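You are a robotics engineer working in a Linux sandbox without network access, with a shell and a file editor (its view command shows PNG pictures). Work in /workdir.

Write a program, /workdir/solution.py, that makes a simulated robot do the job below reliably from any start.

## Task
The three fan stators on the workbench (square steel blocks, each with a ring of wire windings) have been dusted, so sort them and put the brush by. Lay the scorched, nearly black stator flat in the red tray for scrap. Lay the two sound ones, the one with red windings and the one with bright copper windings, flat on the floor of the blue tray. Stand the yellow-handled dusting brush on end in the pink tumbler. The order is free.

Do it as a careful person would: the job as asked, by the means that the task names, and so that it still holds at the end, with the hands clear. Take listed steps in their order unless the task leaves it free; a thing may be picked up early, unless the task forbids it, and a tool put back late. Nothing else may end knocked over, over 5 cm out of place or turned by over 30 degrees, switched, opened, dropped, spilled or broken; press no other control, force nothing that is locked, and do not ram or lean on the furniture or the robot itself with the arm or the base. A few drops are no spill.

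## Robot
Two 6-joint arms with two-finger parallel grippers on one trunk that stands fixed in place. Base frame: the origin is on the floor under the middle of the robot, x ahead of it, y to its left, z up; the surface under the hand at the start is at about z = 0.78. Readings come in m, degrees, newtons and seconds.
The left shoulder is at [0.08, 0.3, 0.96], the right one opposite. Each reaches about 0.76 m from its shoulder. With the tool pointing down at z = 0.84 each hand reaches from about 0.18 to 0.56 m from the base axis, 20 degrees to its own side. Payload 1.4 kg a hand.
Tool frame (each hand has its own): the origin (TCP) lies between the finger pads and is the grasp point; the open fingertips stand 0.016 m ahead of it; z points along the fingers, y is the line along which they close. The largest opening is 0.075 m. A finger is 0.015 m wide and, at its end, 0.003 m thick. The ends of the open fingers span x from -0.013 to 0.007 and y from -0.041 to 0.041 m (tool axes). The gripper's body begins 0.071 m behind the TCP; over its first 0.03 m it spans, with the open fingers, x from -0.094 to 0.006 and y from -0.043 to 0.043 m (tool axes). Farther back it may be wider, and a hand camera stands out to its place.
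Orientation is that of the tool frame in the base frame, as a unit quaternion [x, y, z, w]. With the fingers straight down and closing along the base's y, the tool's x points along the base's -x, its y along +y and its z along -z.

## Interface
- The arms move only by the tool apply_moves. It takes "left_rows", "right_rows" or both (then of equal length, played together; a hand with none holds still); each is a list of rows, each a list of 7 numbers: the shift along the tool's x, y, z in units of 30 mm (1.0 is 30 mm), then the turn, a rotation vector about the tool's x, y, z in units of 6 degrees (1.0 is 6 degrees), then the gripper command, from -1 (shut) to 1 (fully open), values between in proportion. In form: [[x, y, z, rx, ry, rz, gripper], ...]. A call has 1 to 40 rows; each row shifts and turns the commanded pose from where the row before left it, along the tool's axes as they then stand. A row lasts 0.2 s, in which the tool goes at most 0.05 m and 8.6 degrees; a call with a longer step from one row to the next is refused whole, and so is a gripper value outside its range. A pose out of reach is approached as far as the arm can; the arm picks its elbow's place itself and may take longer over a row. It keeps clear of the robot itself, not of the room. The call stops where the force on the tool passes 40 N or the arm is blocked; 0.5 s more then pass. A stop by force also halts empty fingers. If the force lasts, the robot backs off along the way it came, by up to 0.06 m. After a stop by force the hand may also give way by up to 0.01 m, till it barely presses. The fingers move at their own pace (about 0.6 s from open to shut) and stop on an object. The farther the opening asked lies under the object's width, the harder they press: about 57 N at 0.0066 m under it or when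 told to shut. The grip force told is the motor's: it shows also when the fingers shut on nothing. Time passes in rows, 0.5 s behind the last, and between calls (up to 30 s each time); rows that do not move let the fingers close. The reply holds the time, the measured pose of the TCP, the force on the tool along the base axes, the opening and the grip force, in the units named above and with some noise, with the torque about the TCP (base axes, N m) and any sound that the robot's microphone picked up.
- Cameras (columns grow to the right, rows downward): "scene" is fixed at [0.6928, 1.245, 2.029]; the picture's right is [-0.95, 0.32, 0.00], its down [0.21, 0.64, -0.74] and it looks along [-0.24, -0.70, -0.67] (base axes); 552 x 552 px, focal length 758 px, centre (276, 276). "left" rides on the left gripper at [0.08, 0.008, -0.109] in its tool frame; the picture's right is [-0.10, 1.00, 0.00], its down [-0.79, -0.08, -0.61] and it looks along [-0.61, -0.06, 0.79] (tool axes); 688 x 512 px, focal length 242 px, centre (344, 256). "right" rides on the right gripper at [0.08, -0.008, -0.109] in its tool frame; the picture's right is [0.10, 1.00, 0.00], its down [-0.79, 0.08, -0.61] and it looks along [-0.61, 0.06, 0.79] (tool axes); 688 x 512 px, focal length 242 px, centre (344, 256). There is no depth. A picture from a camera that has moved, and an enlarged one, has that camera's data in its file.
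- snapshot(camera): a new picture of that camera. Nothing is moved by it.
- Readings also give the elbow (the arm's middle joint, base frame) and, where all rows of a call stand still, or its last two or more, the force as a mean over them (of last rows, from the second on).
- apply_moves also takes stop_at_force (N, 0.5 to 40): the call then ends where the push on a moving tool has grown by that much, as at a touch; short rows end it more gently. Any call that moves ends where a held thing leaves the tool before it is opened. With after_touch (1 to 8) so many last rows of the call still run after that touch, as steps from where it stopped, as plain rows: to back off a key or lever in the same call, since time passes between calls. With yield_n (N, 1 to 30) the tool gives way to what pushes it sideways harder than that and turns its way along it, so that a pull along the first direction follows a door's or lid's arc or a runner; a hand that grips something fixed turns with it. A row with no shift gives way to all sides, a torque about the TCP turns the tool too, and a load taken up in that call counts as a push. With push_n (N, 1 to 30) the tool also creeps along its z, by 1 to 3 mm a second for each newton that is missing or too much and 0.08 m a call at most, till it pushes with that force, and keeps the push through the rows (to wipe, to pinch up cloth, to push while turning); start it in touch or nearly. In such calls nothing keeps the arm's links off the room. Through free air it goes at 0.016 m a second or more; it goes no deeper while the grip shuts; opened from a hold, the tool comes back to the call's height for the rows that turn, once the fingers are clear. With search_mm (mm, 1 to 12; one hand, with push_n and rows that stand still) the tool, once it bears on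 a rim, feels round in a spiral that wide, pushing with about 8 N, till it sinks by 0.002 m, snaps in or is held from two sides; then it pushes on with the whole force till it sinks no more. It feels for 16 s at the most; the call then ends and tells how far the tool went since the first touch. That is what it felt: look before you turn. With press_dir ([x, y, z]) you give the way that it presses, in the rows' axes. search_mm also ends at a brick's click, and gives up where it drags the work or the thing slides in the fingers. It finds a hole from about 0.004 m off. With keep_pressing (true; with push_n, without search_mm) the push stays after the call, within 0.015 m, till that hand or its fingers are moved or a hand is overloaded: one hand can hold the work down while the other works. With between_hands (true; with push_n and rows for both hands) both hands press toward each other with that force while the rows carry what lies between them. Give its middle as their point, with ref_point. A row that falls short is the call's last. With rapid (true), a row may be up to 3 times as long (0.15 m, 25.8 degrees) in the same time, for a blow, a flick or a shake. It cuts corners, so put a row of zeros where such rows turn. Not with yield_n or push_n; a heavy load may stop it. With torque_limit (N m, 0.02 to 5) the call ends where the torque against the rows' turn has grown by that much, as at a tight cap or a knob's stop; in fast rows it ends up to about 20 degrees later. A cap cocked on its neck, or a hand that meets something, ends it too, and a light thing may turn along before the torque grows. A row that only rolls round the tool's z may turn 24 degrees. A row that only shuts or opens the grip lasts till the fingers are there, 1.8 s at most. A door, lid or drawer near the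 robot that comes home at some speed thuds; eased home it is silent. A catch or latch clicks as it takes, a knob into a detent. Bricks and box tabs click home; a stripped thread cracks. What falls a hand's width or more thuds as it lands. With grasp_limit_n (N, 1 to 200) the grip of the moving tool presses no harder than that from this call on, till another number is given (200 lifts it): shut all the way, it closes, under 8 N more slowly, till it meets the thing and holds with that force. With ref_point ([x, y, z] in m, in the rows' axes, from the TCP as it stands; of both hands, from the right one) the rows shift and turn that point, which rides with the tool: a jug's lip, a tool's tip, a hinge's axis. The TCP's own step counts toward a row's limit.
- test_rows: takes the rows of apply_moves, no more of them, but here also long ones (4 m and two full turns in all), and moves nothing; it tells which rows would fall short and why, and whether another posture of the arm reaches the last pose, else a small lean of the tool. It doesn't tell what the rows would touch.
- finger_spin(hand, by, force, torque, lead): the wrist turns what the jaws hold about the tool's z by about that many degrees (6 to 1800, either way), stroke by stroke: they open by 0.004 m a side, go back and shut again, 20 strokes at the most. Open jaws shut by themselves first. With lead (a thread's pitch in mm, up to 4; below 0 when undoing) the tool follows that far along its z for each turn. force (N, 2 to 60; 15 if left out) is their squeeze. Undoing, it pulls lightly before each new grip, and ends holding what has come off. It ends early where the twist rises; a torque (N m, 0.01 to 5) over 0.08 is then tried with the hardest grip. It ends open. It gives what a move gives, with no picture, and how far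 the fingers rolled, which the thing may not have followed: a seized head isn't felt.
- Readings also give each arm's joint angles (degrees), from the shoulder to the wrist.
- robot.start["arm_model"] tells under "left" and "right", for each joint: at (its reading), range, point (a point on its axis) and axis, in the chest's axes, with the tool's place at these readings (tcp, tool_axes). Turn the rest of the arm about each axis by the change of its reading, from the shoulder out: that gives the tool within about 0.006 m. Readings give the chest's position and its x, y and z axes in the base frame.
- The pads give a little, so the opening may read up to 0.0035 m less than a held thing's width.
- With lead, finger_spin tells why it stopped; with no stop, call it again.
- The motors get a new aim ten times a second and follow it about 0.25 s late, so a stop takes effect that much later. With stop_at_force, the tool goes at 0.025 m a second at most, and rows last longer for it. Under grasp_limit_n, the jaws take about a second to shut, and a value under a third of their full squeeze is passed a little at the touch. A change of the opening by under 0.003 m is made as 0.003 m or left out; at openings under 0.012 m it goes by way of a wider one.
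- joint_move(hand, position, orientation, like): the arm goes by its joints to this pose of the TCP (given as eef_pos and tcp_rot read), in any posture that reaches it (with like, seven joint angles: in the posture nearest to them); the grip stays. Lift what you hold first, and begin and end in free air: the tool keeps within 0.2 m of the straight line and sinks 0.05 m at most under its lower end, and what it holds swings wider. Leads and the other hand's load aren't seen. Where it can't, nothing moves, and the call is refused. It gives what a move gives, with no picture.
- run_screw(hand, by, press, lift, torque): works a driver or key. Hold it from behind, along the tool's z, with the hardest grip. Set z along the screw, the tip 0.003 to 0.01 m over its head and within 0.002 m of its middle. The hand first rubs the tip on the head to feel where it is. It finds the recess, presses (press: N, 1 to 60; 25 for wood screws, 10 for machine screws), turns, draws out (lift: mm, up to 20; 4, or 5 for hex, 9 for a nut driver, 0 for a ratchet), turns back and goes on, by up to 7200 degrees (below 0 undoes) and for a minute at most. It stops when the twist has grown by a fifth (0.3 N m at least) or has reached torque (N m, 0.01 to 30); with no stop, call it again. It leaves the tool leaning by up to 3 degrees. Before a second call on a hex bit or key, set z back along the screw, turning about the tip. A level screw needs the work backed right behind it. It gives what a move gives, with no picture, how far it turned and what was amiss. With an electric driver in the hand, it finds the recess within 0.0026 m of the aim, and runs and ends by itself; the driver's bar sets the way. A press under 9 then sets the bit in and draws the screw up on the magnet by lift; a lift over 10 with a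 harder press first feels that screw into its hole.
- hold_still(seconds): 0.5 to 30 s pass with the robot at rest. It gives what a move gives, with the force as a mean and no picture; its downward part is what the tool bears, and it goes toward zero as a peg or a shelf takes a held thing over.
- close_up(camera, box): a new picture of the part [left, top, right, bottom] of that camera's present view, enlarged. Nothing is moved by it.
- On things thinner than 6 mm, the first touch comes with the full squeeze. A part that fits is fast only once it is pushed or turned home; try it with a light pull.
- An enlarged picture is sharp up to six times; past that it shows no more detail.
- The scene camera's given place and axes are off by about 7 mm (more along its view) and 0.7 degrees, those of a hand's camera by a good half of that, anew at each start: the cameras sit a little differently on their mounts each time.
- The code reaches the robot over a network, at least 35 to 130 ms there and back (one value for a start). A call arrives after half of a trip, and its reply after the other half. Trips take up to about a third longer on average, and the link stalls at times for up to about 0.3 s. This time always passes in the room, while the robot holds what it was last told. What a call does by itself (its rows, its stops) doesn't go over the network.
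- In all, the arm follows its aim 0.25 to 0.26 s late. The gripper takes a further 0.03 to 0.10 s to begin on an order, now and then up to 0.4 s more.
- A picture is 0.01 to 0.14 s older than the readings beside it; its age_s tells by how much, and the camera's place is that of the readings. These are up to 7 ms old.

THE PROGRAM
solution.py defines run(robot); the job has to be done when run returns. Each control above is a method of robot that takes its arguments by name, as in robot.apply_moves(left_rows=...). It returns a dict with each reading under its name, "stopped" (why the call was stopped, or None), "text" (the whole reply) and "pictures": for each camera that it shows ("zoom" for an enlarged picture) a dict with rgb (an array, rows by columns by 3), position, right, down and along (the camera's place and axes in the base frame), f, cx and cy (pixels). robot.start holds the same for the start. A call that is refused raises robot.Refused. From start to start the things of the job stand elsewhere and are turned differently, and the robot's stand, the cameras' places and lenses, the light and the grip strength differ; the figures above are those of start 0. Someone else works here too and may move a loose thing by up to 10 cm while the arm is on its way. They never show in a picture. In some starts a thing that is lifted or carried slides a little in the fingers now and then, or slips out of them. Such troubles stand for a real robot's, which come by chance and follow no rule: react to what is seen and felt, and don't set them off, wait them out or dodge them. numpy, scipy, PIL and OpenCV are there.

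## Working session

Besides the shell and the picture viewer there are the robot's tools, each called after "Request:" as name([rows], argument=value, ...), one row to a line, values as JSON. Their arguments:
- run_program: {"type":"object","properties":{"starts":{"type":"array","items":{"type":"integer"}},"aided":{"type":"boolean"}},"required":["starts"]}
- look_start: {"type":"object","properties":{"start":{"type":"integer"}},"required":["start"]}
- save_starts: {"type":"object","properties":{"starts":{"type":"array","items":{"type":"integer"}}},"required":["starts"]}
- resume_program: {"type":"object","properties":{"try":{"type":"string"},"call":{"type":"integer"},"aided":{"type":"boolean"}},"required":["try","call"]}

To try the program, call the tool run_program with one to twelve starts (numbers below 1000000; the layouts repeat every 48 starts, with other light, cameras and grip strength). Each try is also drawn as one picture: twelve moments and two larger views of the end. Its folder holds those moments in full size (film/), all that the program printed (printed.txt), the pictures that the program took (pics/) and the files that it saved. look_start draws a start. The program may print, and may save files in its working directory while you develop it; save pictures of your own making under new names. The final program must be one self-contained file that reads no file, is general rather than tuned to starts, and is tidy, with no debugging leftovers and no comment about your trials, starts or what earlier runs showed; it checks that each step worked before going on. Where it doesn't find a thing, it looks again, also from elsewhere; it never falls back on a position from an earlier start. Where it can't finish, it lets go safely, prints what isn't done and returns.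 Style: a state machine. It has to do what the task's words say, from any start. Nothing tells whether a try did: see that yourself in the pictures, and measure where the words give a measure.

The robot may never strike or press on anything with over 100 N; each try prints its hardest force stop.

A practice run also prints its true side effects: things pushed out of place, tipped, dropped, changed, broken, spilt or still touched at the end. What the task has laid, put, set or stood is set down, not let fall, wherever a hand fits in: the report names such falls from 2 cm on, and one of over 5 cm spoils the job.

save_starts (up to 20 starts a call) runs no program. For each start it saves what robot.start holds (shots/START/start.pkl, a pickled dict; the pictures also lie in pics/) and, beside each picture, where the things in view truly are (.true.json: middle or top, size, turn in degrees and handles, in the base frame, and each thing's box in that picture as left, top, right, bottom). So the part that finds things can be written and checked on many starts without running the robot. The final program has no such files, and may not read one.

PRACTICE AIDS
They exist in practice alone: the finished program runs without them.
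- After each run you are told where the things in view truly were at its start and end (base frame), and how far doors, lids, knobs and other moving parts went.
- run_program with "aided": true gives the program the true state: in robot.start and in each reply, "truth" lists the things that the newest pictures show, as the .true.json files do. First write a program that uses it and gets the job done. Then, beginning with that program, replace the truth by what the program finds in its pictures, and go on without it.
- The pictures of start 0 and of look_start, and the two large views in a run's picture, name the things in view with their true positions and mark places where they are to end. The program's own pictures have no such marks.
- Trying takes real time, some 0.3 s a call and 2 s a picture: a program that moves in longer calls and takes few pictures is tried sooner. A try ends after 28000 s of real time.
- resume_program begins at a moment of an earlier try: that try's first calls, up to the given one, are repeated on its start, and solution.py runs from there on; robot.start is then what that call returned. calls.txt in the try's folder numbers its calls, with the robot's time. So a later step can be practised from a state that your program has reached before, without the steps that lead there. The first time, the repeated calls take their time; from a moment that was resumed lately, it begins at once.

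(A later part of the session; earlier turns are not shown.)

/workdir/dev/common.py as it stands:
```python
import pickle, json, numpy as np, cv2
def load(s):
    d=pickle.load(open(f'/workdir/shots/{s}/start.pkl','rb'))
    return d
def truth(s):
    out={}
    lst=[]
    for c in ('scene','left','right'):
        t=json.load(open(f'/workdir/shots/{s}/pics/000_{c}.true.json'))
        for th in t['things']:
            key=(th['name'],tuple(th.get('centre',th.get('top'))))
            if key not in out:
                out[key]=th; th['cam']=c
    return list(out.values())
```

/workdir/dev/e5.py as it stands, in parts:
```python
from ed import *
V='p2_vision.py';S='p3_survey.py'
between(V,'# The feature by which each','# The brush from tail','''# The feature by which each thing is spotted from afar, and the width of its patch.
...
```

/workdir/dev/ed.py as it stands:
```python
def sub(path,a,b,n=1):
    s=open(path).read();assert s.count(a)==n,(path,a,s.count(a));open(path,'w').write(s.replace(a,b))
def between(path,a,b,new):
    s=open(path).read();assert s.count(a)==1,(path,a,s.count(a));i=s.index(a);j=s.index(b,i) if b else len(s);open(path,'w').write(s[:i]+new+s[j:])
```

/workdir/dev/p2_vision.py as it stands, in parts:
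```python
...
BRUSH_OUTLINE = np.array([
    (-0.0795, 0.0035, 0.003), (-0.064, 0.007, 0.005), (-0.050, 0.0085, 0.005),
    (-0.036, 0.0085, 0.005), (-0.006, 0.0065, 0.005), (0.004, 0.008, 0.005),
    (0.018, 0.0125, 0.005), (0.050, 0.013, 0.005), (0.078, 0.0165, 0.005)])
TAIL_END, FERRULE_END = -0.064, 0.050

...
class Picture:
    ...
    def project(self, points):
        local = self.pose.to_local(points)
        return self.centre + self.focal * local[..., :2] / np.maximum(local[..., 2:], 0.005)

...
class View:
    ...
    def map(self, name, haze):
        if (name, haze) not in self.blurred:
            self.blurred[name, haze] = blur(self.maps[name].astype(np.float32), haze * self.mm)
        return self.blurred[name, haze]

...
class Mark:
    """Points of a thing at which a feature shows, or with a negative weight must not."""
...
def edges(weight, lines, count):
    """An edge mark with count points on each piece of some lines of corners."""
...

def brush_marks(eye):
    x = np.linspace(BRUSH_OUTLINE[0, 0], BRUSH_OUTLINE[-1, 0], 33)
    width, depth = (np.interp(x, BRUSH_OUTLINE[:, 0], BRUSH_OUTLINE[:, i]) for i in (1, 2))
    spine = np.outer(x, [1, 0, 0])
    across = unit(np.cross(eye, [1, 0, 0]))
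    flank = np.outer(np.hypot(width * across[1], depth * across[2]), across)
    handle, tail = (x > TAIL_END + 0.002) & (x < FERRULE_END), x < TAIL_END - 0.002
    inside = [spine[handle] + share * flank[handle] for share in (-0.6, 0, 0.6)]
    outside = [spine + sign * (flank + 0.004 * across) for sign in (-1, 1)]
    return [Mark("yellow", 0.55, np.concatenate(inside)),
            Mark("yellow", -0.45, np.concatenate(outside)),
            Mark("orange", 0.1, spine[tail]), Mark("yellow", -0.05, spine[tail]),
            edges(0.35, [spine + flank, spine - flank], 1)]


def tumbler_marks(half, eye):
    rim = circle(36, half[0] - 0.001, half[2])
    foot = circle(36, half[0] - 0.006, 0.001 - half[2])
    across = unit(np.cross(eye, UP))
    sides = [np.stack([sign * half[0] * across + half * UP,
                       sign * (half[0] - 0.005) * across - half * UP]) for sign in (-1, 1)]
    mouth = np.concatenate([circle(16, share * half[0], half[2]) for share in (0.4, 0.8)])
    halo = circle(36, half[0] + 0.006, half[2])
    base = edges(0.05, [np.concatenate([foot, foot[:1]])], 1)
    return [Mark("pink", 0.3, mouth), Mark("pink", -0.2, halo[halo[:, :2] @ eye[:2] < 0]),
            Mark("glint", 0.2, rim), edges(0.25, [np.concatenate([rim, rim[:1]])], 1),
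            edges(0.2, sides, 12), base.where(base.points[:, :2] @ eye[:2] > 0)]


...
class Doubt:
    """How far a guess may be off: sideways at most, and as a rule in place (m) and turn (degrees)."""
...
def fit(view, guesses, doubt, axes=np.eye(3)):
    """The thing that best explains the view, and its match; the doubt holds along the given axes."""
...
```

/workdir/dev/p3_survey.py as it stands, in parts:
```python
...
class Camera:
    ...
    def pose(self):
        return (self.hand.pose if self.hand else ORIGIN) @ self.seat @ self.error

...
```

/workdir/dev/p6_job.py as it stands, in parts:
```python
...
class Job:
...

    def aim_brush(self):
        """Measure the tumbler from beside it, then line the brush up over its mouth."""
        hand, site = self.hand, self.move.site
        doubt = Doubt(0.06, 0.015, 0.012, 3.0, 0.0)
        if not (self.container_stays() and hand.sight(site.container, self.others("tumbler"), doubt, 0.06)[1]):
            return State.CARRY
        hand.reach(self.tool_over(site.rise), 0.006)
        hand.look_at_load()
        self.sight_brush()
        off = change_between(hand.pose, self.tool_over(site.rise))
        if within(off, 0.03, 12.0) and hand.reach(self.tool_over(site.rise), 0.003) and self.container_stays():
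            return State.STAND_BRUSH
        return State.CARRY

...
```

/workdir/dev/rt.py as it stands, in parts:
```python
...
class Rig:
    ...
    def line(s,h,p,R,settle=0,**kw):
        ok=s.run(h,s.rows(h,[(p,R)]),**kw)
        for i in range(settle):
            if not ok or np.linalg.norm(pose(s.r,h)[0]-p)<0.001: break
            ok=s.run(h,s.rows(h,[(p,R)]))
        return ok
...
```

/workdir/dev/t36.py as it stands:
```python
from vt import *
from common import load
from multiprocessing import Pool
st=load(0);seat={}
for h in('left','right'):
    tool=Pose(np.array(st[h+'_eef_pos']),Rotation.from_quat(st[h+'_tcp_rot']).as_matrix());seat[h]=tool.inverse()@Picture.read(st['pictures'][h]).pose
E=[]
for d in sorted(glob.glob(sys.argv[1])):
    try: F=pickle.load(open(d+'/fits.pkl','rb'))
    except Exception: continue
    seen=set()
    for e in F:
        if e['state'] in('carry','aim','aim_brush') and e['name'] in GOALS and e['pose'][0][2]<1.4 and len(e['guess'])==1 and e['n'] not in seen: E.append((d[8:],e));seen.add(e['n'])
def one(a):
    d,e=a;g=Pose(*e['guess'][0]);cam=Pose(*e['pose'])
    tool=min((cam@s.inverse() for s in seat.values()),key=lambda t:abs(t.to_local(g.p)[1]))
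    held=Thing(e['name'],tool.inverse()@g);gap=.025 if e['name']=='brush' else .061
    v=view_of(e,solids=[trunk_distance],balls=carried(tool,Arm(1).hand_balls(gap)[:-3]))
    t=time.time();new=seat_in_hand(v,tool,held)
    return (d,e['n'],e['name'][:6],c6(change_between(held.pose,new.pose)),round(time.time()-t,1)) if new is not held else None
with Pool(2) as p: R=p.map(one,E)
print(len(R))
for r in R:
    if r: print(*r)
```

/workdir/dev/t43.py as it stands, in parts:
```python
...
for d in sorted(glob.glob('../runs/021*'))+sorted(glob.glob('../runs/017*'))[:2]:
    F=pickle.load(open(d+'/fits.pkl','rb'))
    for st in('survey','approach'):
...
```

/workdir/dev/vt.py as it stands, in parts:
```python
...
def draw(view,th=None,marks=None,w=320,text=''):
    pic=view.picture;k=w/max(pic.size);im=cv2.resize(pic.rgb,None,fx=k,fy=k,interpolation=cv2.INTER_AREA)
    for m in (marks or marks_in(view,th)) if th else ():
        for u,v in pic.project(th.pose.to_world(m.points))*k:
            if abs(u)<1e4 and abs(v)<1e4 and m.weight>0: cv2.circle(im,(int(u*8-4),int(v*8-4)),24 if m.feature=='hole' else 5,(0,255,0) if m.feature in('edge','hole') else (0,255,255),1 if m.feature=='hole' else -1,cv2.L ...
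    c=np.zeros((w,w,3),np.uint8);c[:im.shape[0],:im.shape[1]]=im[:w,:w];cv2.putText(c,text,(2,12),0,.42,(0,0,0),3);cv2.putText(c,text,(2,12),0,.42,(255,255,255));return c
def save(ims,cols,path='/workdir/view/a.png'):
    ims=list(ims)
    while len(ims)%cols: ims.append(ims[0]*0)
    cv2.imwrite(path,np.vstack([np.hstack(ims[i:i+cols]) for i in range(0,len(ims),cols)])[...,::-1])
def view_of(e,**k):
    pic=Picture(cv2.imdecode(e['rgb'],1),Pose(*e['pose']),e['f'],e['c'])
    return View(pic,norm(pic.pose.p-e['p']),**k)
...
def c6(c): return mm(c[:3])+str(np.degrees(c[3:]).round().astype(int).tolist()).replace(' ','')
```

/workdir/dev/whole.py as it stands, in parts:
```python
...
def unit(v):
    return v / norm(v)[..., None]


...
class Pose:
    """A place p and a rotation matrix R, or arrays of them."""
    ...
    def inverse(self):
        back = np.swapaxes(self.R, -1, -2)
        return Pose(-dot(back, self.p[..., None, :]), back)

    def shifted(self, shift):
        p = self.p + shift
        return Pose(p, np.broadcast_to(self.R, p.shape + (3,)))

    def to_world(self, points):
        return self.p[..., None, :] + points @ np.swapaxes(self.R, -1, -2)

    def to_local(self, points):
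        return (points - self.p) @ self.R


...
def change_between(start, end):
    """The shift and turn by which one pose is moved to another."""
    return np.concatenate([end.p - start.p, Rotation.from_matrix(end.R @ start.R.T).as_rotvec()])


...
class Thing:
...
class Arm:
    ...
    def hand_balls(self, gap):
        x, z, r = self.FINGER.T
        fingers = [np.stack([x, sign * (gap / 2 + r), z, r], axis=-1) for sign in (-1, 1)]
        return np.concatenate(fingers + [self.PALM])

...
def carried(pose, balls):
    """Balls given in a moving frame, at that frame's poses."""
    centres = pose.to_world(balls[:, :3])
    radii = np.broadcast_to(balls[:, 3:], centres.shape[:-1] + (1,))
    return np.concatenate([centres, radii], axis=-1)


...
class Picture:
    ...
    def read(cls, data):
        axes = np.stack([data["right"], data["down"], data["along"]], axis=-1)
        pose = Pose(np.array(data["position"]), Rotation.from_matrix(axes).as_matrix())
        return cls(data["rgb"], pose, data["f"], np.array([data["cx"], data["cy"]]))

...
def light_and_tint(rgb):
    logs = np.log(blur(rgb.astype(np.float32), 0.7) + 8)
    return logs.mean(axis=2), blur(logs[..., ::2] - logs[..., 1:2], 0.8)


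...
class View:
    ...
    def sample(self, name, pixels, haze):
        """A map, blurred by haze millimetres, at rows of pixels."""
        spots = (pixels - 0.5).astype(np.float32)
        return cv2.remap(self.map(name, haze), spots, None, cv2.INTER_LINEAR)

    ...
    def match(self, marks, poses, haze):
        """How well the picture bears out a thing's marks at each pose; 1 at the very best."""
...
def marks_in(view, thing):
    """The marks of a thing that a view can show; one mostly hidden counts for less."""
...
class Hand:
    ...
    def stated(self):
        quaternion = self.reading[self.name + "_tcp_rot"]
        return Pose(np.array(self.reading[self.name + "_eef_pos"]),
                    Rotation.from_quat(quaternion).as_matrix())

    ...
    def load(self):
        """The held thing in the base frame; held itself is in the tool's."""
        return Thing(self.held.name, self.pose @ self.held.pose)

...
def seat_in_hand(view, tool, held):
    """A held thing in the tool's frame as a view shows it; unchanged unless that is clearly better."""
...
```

View /workdir/view/a.png

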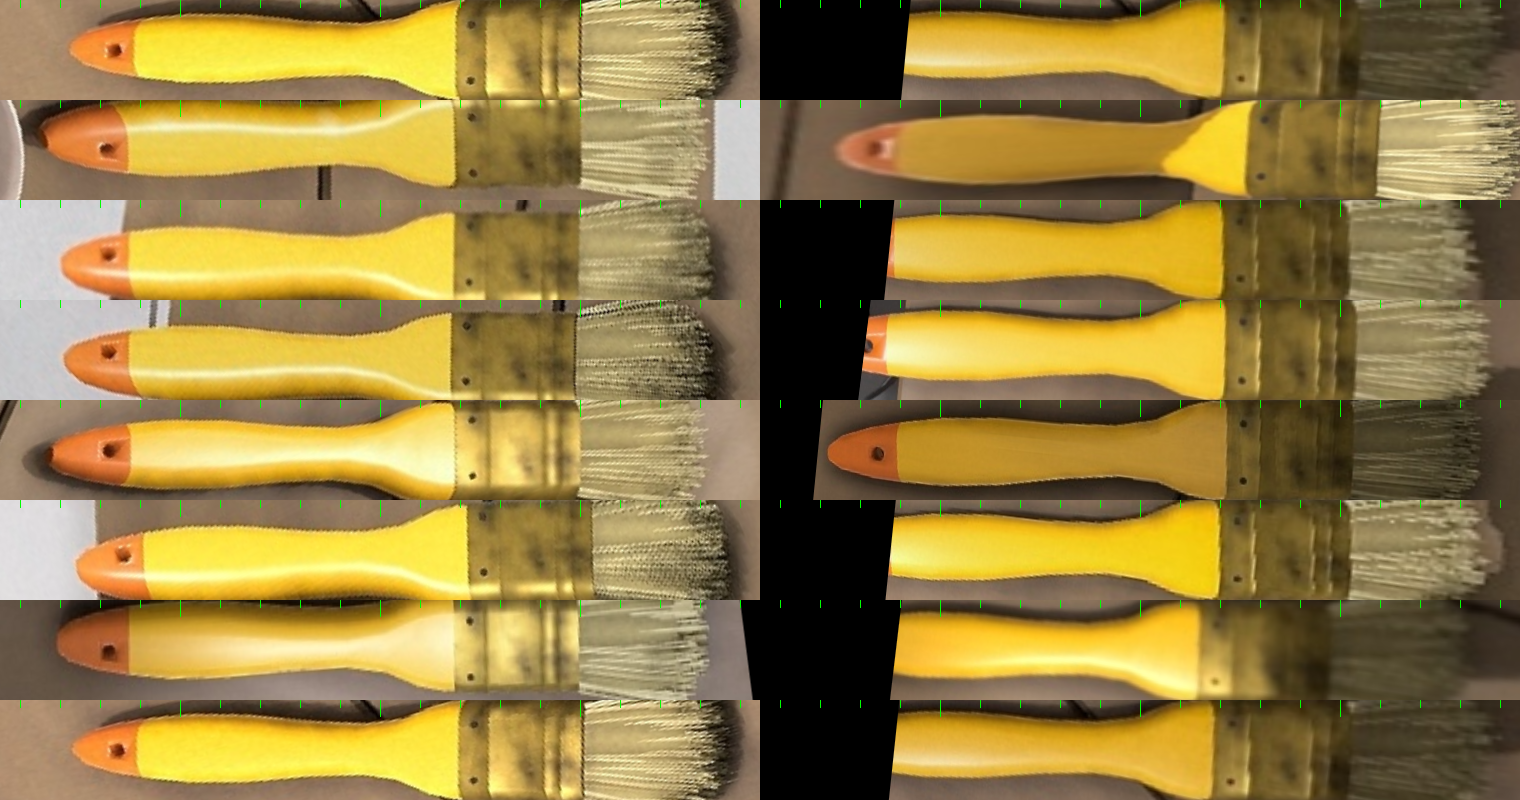

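```bash
cd /workdir/dev; cp p2_vision.py p2_old.py; python3 - <<'E'
from ed import *
sub('p2_vision.py','TAIL_END, FERRULE_END = -0.064, 0.050','BRUSH_JOINTS = np.array([-0.063, 0.019, 0.050])  # where handle, ferrule and bristles begin')
between('p2_vision.py','def brush_marks(eye):','def tumbler_marks','''def brush_marks(eye):
    facing = unit(eye * [0, 1, 1])
    across = np.cross(facing, [1, 0, 0])

    def sections(x):
        """The spine, and from there the ways to the flank and to the side that faces the eye."""
        width, depth = (np.interp(x, BRUSH_OUTLINE[:, 0], BRUSH_OUTLINE[:, i]) for i in (1, 2))
        return (np.outer(x, [1, 0, 0]), np.outer(np.hypot(width * across[1], depth * across[2]), across),
                np.outer(1 / np.hypot(facing[1] / width, facing[2] / depth), facing))

    x = np.linspace(BRUSH_OUTLINE[0, 0], BRUSH_OUTLINE[-1, 0], 33)
    spine, flank, _ = sections(x)
    tail, handle = x < BRUSH_JOINTS[0] - 0.002, (x > BRUSH_JOINTS[0] + 0.002) & (x < BRUSH_JOINTS[1])
    inside = [spine[handle] + share * flank[handle] for share in (-0.6, 0, 0.6)]
    outside = [spine + sign * (flank + 0.004 * across) for sign in (-1, 1)]
    joints = [middle + front + np.outer([-0.6, 0.6], side)
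              for middle, side, front in zip(*sections(BRUSH_JOINTS))]
    return [Mark("yellow", 0.45, np.concatenate(inside)), Mark("yellow", -0.45, np.concatenate(outside)),
            Mark("orange", 0.1, spine[tail]), Mark("yellow", -0.05, spine[tail]),
            edges(0.3, [spine + flank, spine - flank], 1), edges(0.2, joints, 7)]


''')
E
cat > t44.py <<'E'
# refit logged brush fits with current marks: match and shift along length, per state
from vt import *
from multiprocessing import Pool
E=[]
for d in sorted(glob.glob(sys.argv[1])):
    try: F=pickle.load(open(d+'/fits.pkl','rb'))
    except Exception: continue
    E+=[(d[8:],e) for e in F if e['name']=='brush' and e['state'] in sys.argv[2].split(',') and e['match']>float(sys.argv[3])]
def one(a):
    d,e=a;v=view_of(e);g=[Thing('brush',Pose(*x)) for x in e['guess']]
    ax=v.picture.pose.R if e['state']=='aim_brush' and e['pose'][0][2]>1.4 else np.eye(3)
    th,m=fit(v,g,Doubt(*e['doubt']),ax);old=Pose(e['p'],e['R'])
    pic=v.picture;pose=th.pose
    x,y=np.meshgrid(np.arange(-.095,.095,.0005),np.arange(-.015,.015,.0005))
    sg=np.sign(pose.to_local(v.eye)[2])
    P=pose.to_world(np.stack([x,y,0*x+.005*sg],-1).reshape(-1,3)).reshape(x.shape+(3,))
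    im=cv2.remap(pic.rgb,(pic.project(P)-.5).astype(np.float32),None,cv2.INTER_LINEAR)
    for t in(-63,19,50): cv2.line(im,(int((t+95)*2),0),(int((t+95)*2),10),(0,255,0),1)
    cv2.putText(im,f"{d[4:]} {e['n']} {e['match']:.2f}>{m:.2f}",(2,56),0,.36,(255,255,255))
    return e['match'],m,im
with Pool(2) as p: R=p.map(one,E[:64])
save([r[2] for r in R],4);print(np.round([[r[0],r[1]] for r in R],2).T)
E
python3 t44.py '../runs/0[12][17]*' approach 0.3
```

```text
[[0.89 0.9  0.89 0.94 0.87 0.96 0.94 0.96 0.94 0.9  0.8  0.94 0.83 0.93
  0.9  0.96 0.96 0.93 0.84 0.94 0.84 0.93 0.89 0.87 0.87 0.92 0.83 0.96
  0.96 0.87 0.86]
 [0.89 0.9  0.75 0.97 0.9  0.95 0.96 0.96 0.95 0.9  0.79 0.94 0.85 0.94
  0.94 0.97 0.96 0.95 0.85 0.94 0.85 0.9  0.82 0.86 0.88 0.93 0.83 0.99
  0.99 0.87 0.83]]
```

View /workdir/view/a.png

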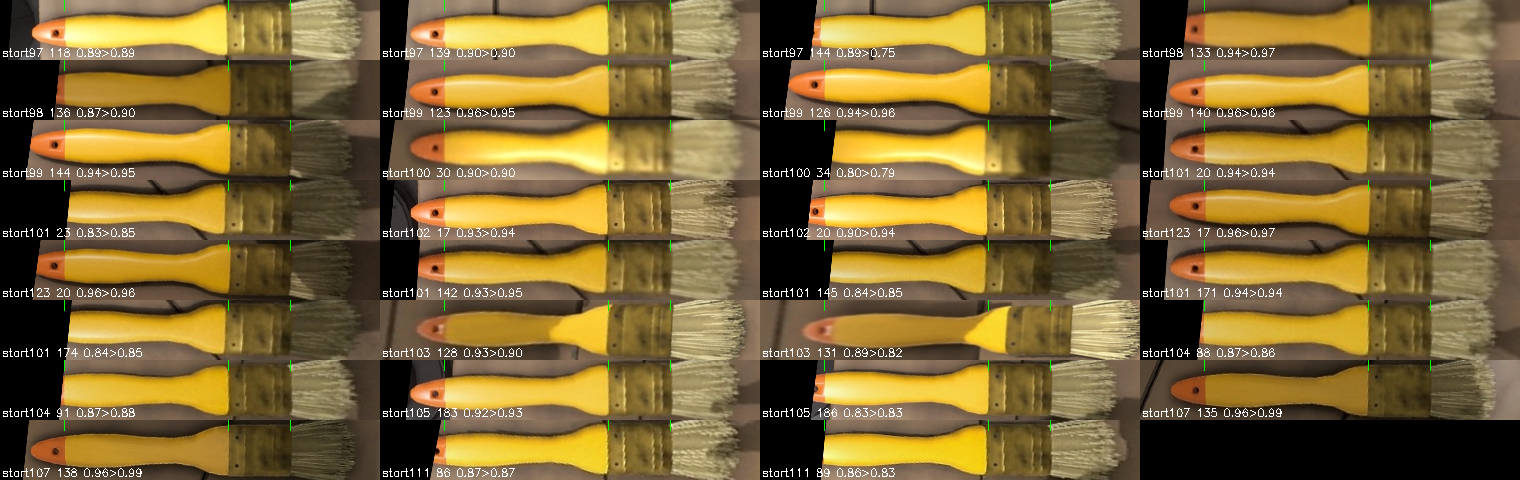

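```bash
cd /workdir/dev; time python3 t36.py '../runs/0[12][137]*'; python3 t44.py '../runs/0[12][17]*' survey 0.3 >/tmp/o; cat /tmp/o
```

```text
106
013_start106 29 red st [0,1,5][1,-7,-1] 0.3
013_start106 33 red st [0,0,5][1,-7,0] 0.3
013_start106 94 copper [0,0,7][1,-6,0] 0.3
013_start106 97 copper [0,0,7][2,-6,0] 0.3
013_start106 99 copper [1,1,7][0,-6,-2] 0.3
013_start106 102 copper [0,0,8][2,-5,0] 0.3
013_start106 104 copper [1,0,6][1,-6,-1] 0.3
013_start106 109 copper [1,0,6][1,-8,0] 0.3
013_start106 152 brush [-5,0,13][0,-19,-1] 0.3
013_start106 157 brush [-4,0,13][0,-19,-1] 0.4
013_start123 114 brush [-6,1,-1][0,0,0] 0.4
013_start123 116 brush [-7,0,-1][0,0,0] 0.4
013_start123 120 brush [-8,0,-1][0,0,0] 0.4
013_start133 95 brush [-46,-1,-8][0,1,0] 0.3
013_start133 294 red st [-3,-1,-4][1,1,0] 0.3
013_start133 297 red st [-3,0,-2][1,4,1] 0.3
013_start140 170 copper [0,0,1][0,6,2] 0.3
017_start100 40 brush [3,0,15][0,-11,1] 0.3
017_start100 43 brush [3,1,15][0,-10,1] 0.3
017_start100 49 brush [3,0,13][0,0,0] 0.3
017_start101 34 brush [8,0,2][0,-1,1] 0.3
017_start102 25 brush [4,-1,3][0,0,-1] 0.3
017_start102 30 brush [5,-1,4][0,0,-2] 0.3
017_start123 27 brush [-6,-1,-1][0,0,-2] 0.3
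017_start123 33 brush [-5,-1,8][0,0,0] 0.3
021_start101 184 brush [8,1,1][0,0,1] 0.3
021_start101 189 brush [3,1,10][0,-8,1] 0.3
021_start105 102 red st [3,0,6][1,-2,1] 0.3
021_start107 106 copper [0,0,1][0,7,0] 0.3
021_start107 109 copper [-4,1,6][-1,4,0] 0.3
021_start111 100 brush [4,-1,7][0,-6,-1] 0.3
[[0.86 0.86 0.86 0.86 0.84 0.94 0.94 0.93 0.94 0.94 0.94 0.94 0.94 0.94
  0.4  0.79 0.4  0.56 0.91 0.87 0.44 0.37 0.45 0.75 0.8  0.32 0.91 0.91
  0.91 0.91 0.91 0.87 0.87 0.87 0.87 0.92 0.87 0.87 0.87 0.57 0.59 0.88
  0.88 0.88 0.88 0.88 0.69 0.78 0.78 0.78 0.78 0.51 0.85 0.85 0.84 0.84
  0.83 0.82]
 [0.82 0.82 0.81 0.82 0.8  0.94 0.95 0.95 0.95 0.94 0.94 0.94 0.94 0.94
  0.34 0.8  0.3  0.45 0.96 0.83 0.44 0.44 0.43 0.53 0.76 0.31 0.97 0.97
  0.97 0.97 0.97 0.78 0.78 0.77 0.77 0.89 0.85 0.85 0.85 0.48 0.49 0.83
  0.83 0.83 0.83 0.82 0.52 0.74 0.74 0.74 0.74 0.37 0.81 0.82 0.81 0.55
  0.59 0.55]]
real	0m19.202s
user	0m35.706s
sys	0m0.518s
```

View /workdir/view/a.png

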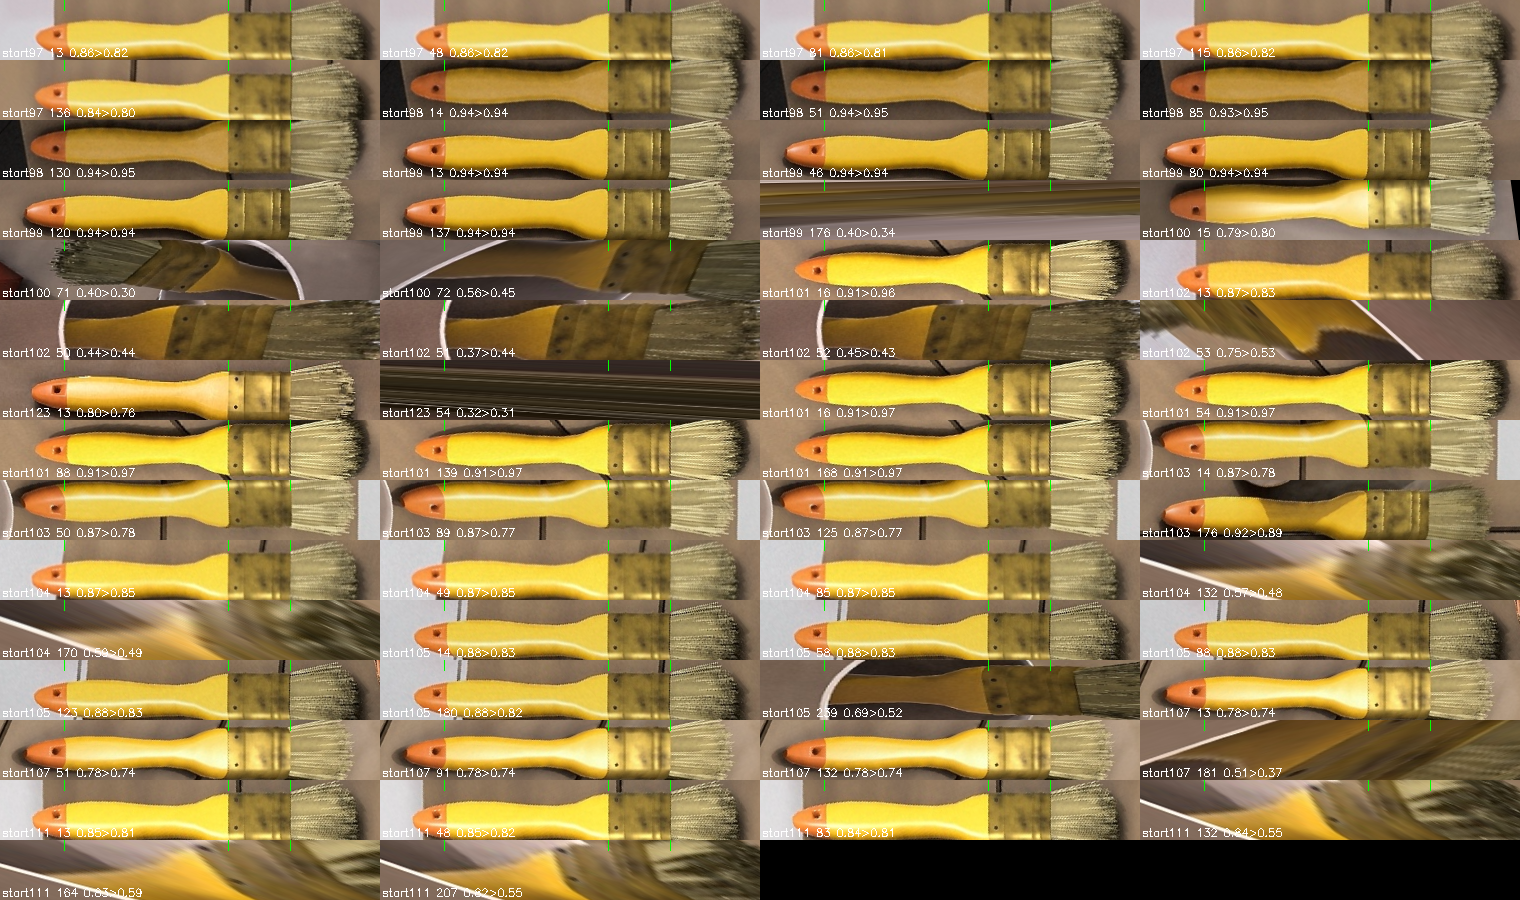

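```bash
cd /workdir/dev; sed -n '/125 /,/176 /p' ../runs/021_start103/trace.txt | cut -c1-150 | grep -v "^1[45][0-9].*fit brush" | head -50; cat > t45.py <<'E'
from vt import *
from common import load
st=load(0);seat={}
for h in('left','right'):
    tool=Pose(np.array(st[h+'_eef_pos']),Rotation.from_quat(st[h+'_tcp_rot']).as_matrix());seat[h]=tool.inverse()@Picture.read(st['pictures'][h]).pose
ims=[]
for a in sys.argv[1:]:
    d,n=a.split(':');F=pickle.load(open(glob.glob('../runs/'+d)[0]+'/fits.pkl','rb'))
    e=[e for e in F if e['n']==int(n)][0]
    g=Pose(*e['guess'][0]);cam=Pose(*e['pose'])
    tool=min((cam@s.inverse() for s in seat.values()),key=lambda t:abs(t.to_local(g.p)[1]))
    held=Thing(e['name'],tool.inverse()@g);gap=.025 if e['name']=='brush' else .061
    v=view_of(e,solids=[trunk_distance],balls=carried(tool,Arm(1).hand_balls(gap)[:-3]))
    th=Thing(e['name'],g);ims.append(draw(v,th,w=480,text=a))
    prof=[v.match(marks_in(v,Thing(th.name,g.shifted(s*g.R[:,0]))),g.shifted(s*g.R[:,0])[None],1.0)[0] for s in np.arange(-.03,.031,.003)]
    print(a,np.round(prof,2))
    new=seat_in_hand(v,tool,held);ims.append(draw(v,Thing(th.name,tool@new.pose),w=480,text=c6(change_between(held.pose,new.pose))))
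save(ims,4 if len(ims)>2 else 2)
E
python3 t45.py 021_start103:142 021_start103:147 017_start123:27 017_start123:33
```

```text
125 134.8   found scene tumtu[3,-2] redtr[2,-1] blutr[5,-3] scost[2,-3] redst[3,-3] copst[4,-2] brubr[2,-4]
125 134.8 SEARCH
125 134.8 CHOOSE
125 134.8   move brush left cost 2.7 lean 20 grip [41,0,12]  to tumbler
125 134.8 APPROACH
128 144.1   fit brush 0.93 d [9,-8,6]
128 144.1   sight brush True err [-11,10,-8][0,-2,-1]
131 146.3   fit brush 0.89 d [-1,3,-1]
131 146.3   sight brush True err [-10,8,-7][0,-2,-2]
135 149.7 GRASP
139 153.8   touch 0 trim -9
140 155.3   gap 0.0248
141 157.2   settle True [0,0,10][0,0,0] trim [2,-2,0][-1,-1,0]
141 157.2 CARRY
142 157.2   load True [0,0,0][0,0,0] gap 0.0248 tr [9,-1,0]
143 162.1 AIM_BRUSH
144 162.1   fit tumbler 0.78 d [0,0,0]
145 162.1   fit tumbler 0.74 d [-14,6,51]
145 162.1   sight tumbler True err [8,-12,-14][1,-1,0]
147 166.6   load True [0,0,0][0,0,0] gap 0.0248 tr [9,-10,-29]
148 166.6   sight_brush True err [-16,-28,-14][1,-1,0] vs truth [-15,-26,-29]
150 168.4   fit tumbler 0.68 d [1,0,0]
150 168.4 STAND_BRUSH
155 174.1   settle True [0,1,-9][0,0,0] trim [-5,4,-22][5,5,1]
156 174.1   fit tumbler 0.50 d [-1,3,0]
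162 180.1   touch -45 trim -52
162 180.1 RELEASE z [-37] true [12,37,-5]
165 184.4 SURVEY
176 189.2   found scene redtr[2,-1] blutr[5,-3] scost[1,-3] redst[3,-3] copst[4,-2] brubr[3,-2]
021_start103:142 [0.31 0.34 0.38 0.4  0.43 0.47 0.48 0.54 0.57 0.57 0.59 0.62 0.64 0.64
 0.61 0.62 0.49 0.44 0.41 0.37 0.34]
021_start103:147 [0.3  0.34 0.38 0.42 0.46 0.5  0.54 0.56 0.58 0.6  0.64 0.68 0.7  0.73
 0.72 0.7  0.71 0.63 0.53 0.49 0.46]
017_start123:27 [0.41 0.46 0.51 0.51 0.5  0.55 0.52 0.52 0.57 0.57 0.58 0.64 0.88 0.75
 0.63 0.62 0.53 0.48 0.42 0.39 0.38]
017_start123:33 [0.42 0.44 0.47 0.41 0.39 0.42 0.44 0.46 0.53 0.55 0.55 0.55 0.73 0.62
 0.56 0.5  0.45 0.44 0.4  0.43 0.45]
```

View /workdir/view/a.png

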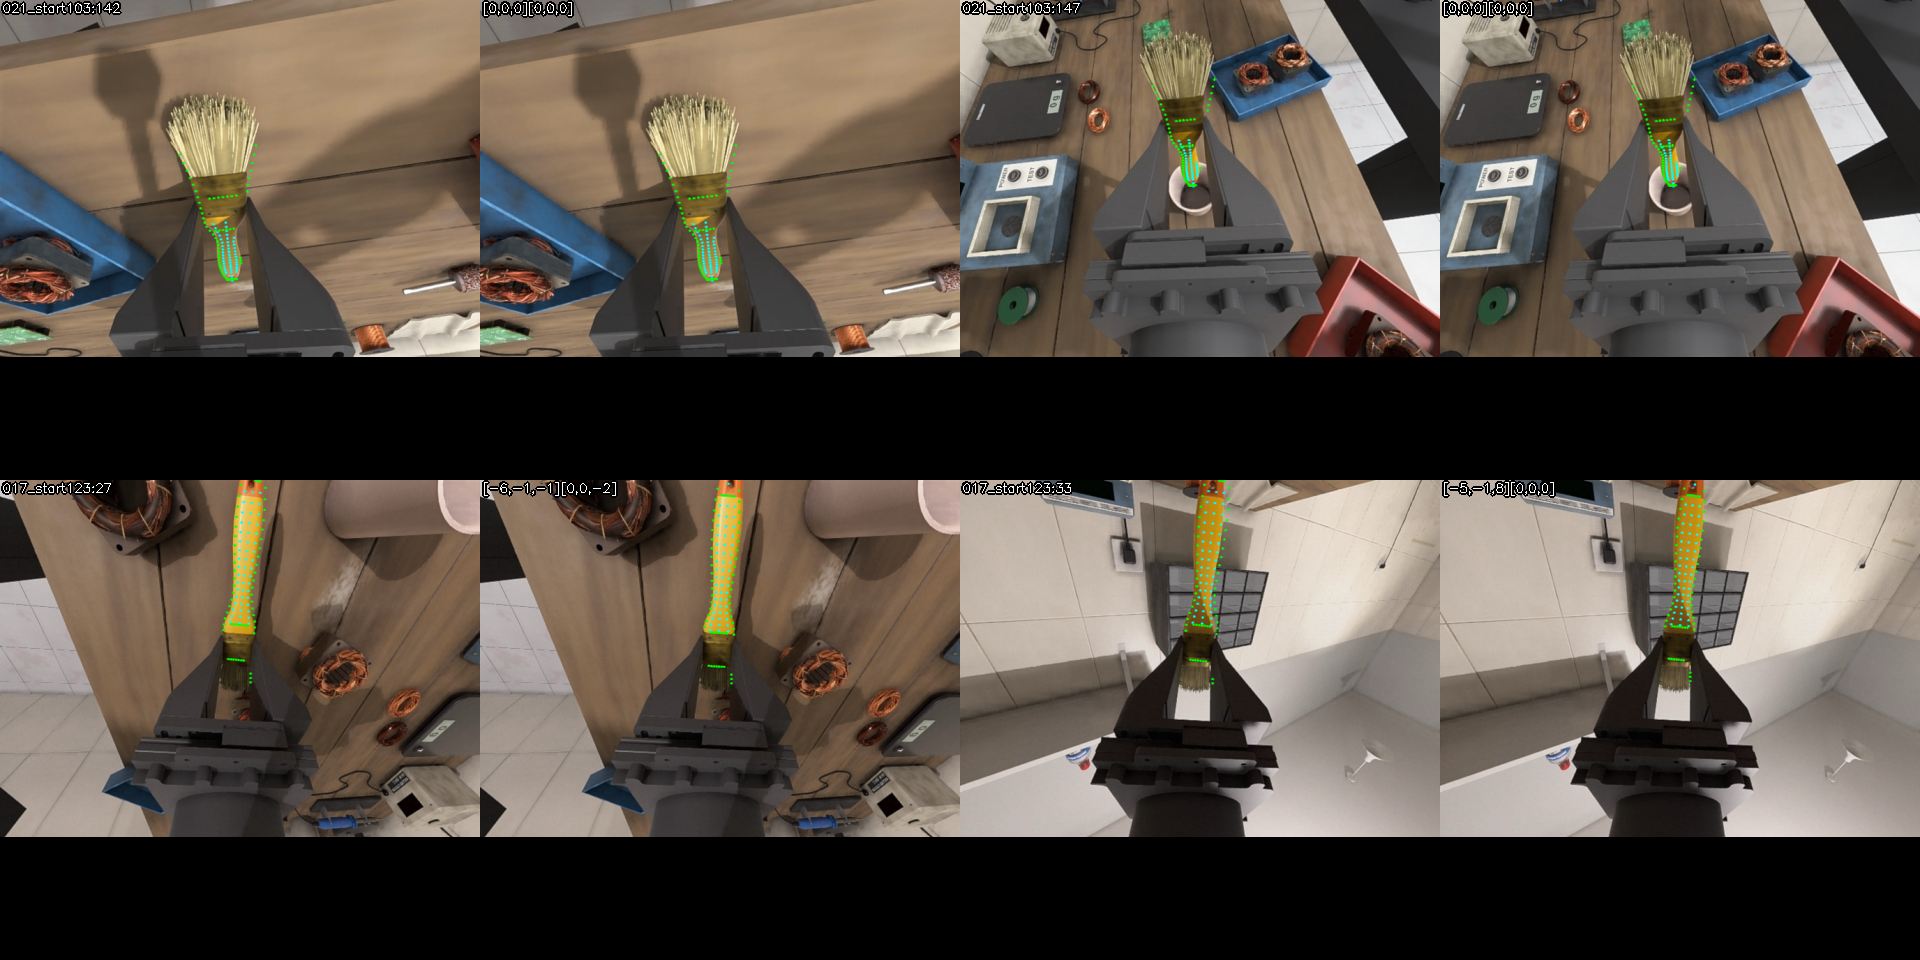

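```bash
cd /workdir/dev; cat > t46.py <<'E'
from vt import *
from multiprocessing import Pool
E=[]
for d in sorted(glob.glob(sys.argv[1])):
    try: F=pickle.load(open(d+'/fits.pkl','rb'))
    except Exception: continue
    seen=set()
    for e in F:
        if e['name']=='brush' and e['state'] in sys.argv[2].split(',') and e['n'] not in seen and e['match']>.4: E.append((d[8:],e));seen.add(e['n'])
def one(a):
    d,e=a;v=view_of(e);pose=Pose(e['p'],e['R']) if len(e['guess'])>1 else Pose(*e['guess'][0]);pic=v.picture
    x,y=np.meshgrid(np.arange(-.02,.095,.001),np.arange(-.018,.018,.001))
    sg=np.sign(pose.to_local(v.eye)[2])
    P=pose.to_world(np.stack([x,y,0*x+.005*sg],-1).reshape(-1,3)).reshape(x.shape+(3,));px=pic.project(P)
    im=cv2.remap(pic.rgb,(px-.5).astype(np.float32),None,cv2.INTER_LINEAR)
    l,t=light_and_tint(pic.rgb);b=cv2.remap(t[...,1].copy(),(px-.5).astype(np.float32),None,cv2.INTER_LINEAR)
    g=lambda a:np.repeat((np.clip(a,0,1)*255).astype(np.uint8)[...,None],3,2)
    return np.hstack([im,g(v.sample('yellow',px,.3)),g(-b/1.4),im[:,:6]*0])
with Pool(2) as p: R=p.map(one,E[:72])
save(R,4)
E
python3 t46.py '../runs/0[12][137]*' carry,aim_brush
```

```text
(no output)
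```

View /workdir/view/a.png

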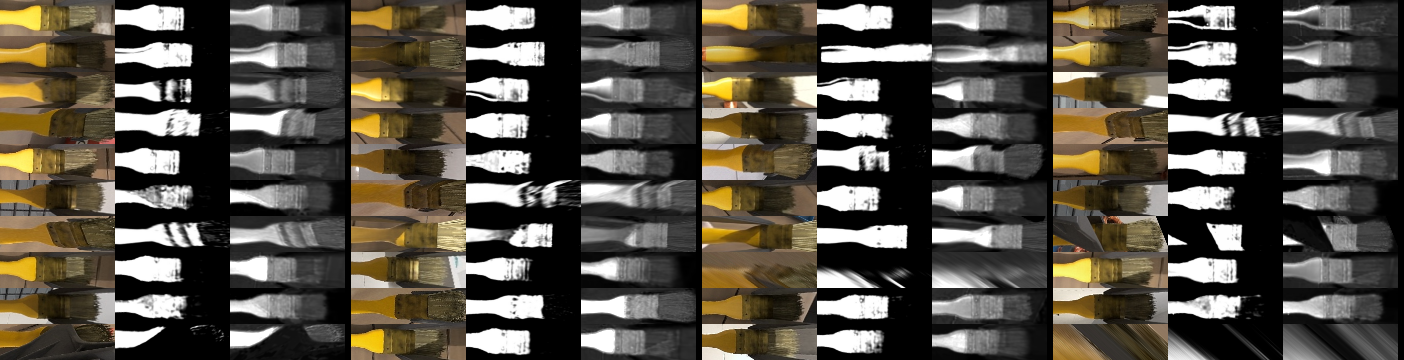

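```bash
cd /workdir/dev; python3 - <<'E'
from ed import *
between('p2_vision.py','    x = np.linspace(BRUSH_OUTLINE[0, 0], BRUSH_OUTLINE[-1, 0], 33)','def tumbler_marks','''    def face(first, last, count):
        middle, side, front = sections(np.linspace(first, last, count))
        return np.concatenate([middle + 0.8 * front + share * side for share in (-0.6, 0, 0.6)])

    spine, flank, _ = sections(np.linspace(BRUSH_OUTLINE[0, 0], BRUSH_OUTLINE[-1, 0], 33))
    outside = [spine + sign * (flank + 0.004 * across) for sign in (-1, 1)]
    joints = [middle + front + np.outer([-0.6, 0.6], side)
              for middle, side, front in zip(*sections(BRUSH_JOINTS))]
    handle, ferrule, bristles = BRUSH_JOINTS
    tail = face(handle - 0.012, handle - 0.002, 3)
    return [Mark("yellow", 0.3, face(handle + 0.002, ferrule, 16)),
            Mark("yellow", 0.2, face(bristles - 0.012, bristles - 0.001, 5)),
            Mark("yellow", -0.25, face(bristles + 0.001, bristles + 0.012, 5)),
            Mark("yellow", -0.45, np.concatenate(outside)),
            Mark("orange", 0.1, tail), Mark("yellow", -0.05, tail),
            edges(0.3, [spine + flank, spine - flank], 1), edges(0.15, joints, 7)]


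''')
E
python3 t45.py 021_start103:142 021_start103:147 017_start123:27 017_start123:33;  python3 t36.py '../runs/0[12][137]*' | grep brush; python3 t44.py '../runs/0[12][17]*' survey 0.3;python3 t44.py '../runs/0[12][17]*' approach 0.3
```

```text
021_start103:142 [0.06 0.06 0.1  0.15 0.22 0.27 0.28 0.33 0.36 0.36 0.39 0.45 0.53 0.58
 0.61 0.65 0.52 0.42 0.35 0.29 0.24]
021_start103:147 [0.09 0.13 0.17 0.22 0.25 0.29 0.32 0.33 0.36 0.38 0.41 0.43 0.46 0.55
 0.62 0.68 0.73 0.64 0.5  0.41 0.34]
017_start123:27 [0.27 0.32 0.38 0.37 0.36 0.38 0.35 0.38 0.41 0.47 0.53 0.69 0.87 0.72
 0.63 0.52 0.41 0.32 0.3  0.27 0.25]
017_start123:33 [0.27 0.29 0.32 0.25 0.25 0.26 0.28 0.34 0.4  0.46 0.49 0.57 0.67 0.56
 0.48 0.38 0.35 0.29 0.28 0.3  0.32]
013_start106 152 brush [-4,0,13][0,-18,0] 0.4
013_start106 157 brush [-3,-1,13][0,-18,-1] 0.4
013_start123 114 brush [-6,1,-2][0,0,1] 0.4
013_start123 116 brush [-8,1,-1][0,0,0] 0.4
013_start123 120 brush [-8,0,0][0,0,0] 0.4
013_start133 63 brush [7,0,-2][-1,-2,0] 0.4
013_start133 95 brush [-46,-2,-7][-1,1,0] 0.4
013_start133 133 brush [-3,-1,6][0,0,-1] 0.4
017_start100 40 brush [2,0,16][0,-14,1] 0.4
017_start100 43 brush [3,1,15][1,-16,1] 0.4
017_start100 49 brush [1,0,18][0,-13,0] 0.4
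017_start101 34 brush [9,0,0][1,-1,0] 0.4
017_start102 25 brush [4,-2,2][1,0,-1] 0.4
017_start102 30 brush [5,-1,4][1,-1,-2] 0.4
017_start123 27 brush [-6,0,-1][0,0,-2] 0.4
017_start123 33 brush [-7,-1,0][0,-1,-1] 0.4
021_start101 184 brush [9,1,-1][1,0,0] 0.4
021_start101 189 brush [5,0,7][0,-6,1] 0.4
021_start103 147 brush [18,-2,-7][0,-1,0] 0.4
021_start107 152 brush [-3,1,3][0,0,0] 0.4
[[0.86 0.86 0.86 0.86 0.84 0.94 0.94 0.93 0.94 0.94 0.94 0.94 0.94 0.94
  0.4  0.79 0.4  0.56 0.91 0.87 0.44 0.37 0.45 0.75 0.8  0.32 0.91 0.91
  0.91 0.91 0.91 0.87 0.87 0.87 0.87 0.92 0.87 0.87 0.87 0.57 0.59 0.88
  0.88 0.88 0.88 0.88 0.69 0.78 0.78 0.78 0.78 0.51 0.85 0.85 0.84 0.84
  0.83 0.82]
 [0.77 0.77 0.76 0.77 0.78 0.91 0.91 0.92 0.91 0.9  0.9  0.9  0.9  0.9
  0.51 0.8  0.33 0.38 0.91 0.78 0.49 0.51 0.49 0.54 0.78 0.27 0.92 0.92
  0.92 0.91 0.92 0.76 0.76 0.76 0.75 0.87 0.84 0.84 0.85 0.52 0.52 0.8
  0.8  0.81 0.81 0.8  0.52 0.76 0.76 0.76 0.76 0.33 0.81 0.81 0.8  0.51
  0.55 0.51]]
[[0.89 0.9  0.89 0.94 0.87 0.96 0.94 0.96 0.94 0.9  0.8  0.94 0.83 0.93
  0.9  0.96 0.96 0.93 0.84 0.94 0.84 0.93 0.89 0.87 0.87 0.92 0.83 0.96
  0.96 0.87 0.86]
 [0.87 0.89 0.9  0.96 0.96 0.95 0.95 0.95 0.94 0.88 0.8  0.92 0.82 0.92
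  0.94 0.95 0.94 0.92 0.83 0.92 0.82 0.92 0.89 0.88 0.87 0.91 0.9  0.97
  0.98 0.92 0.82]]
```

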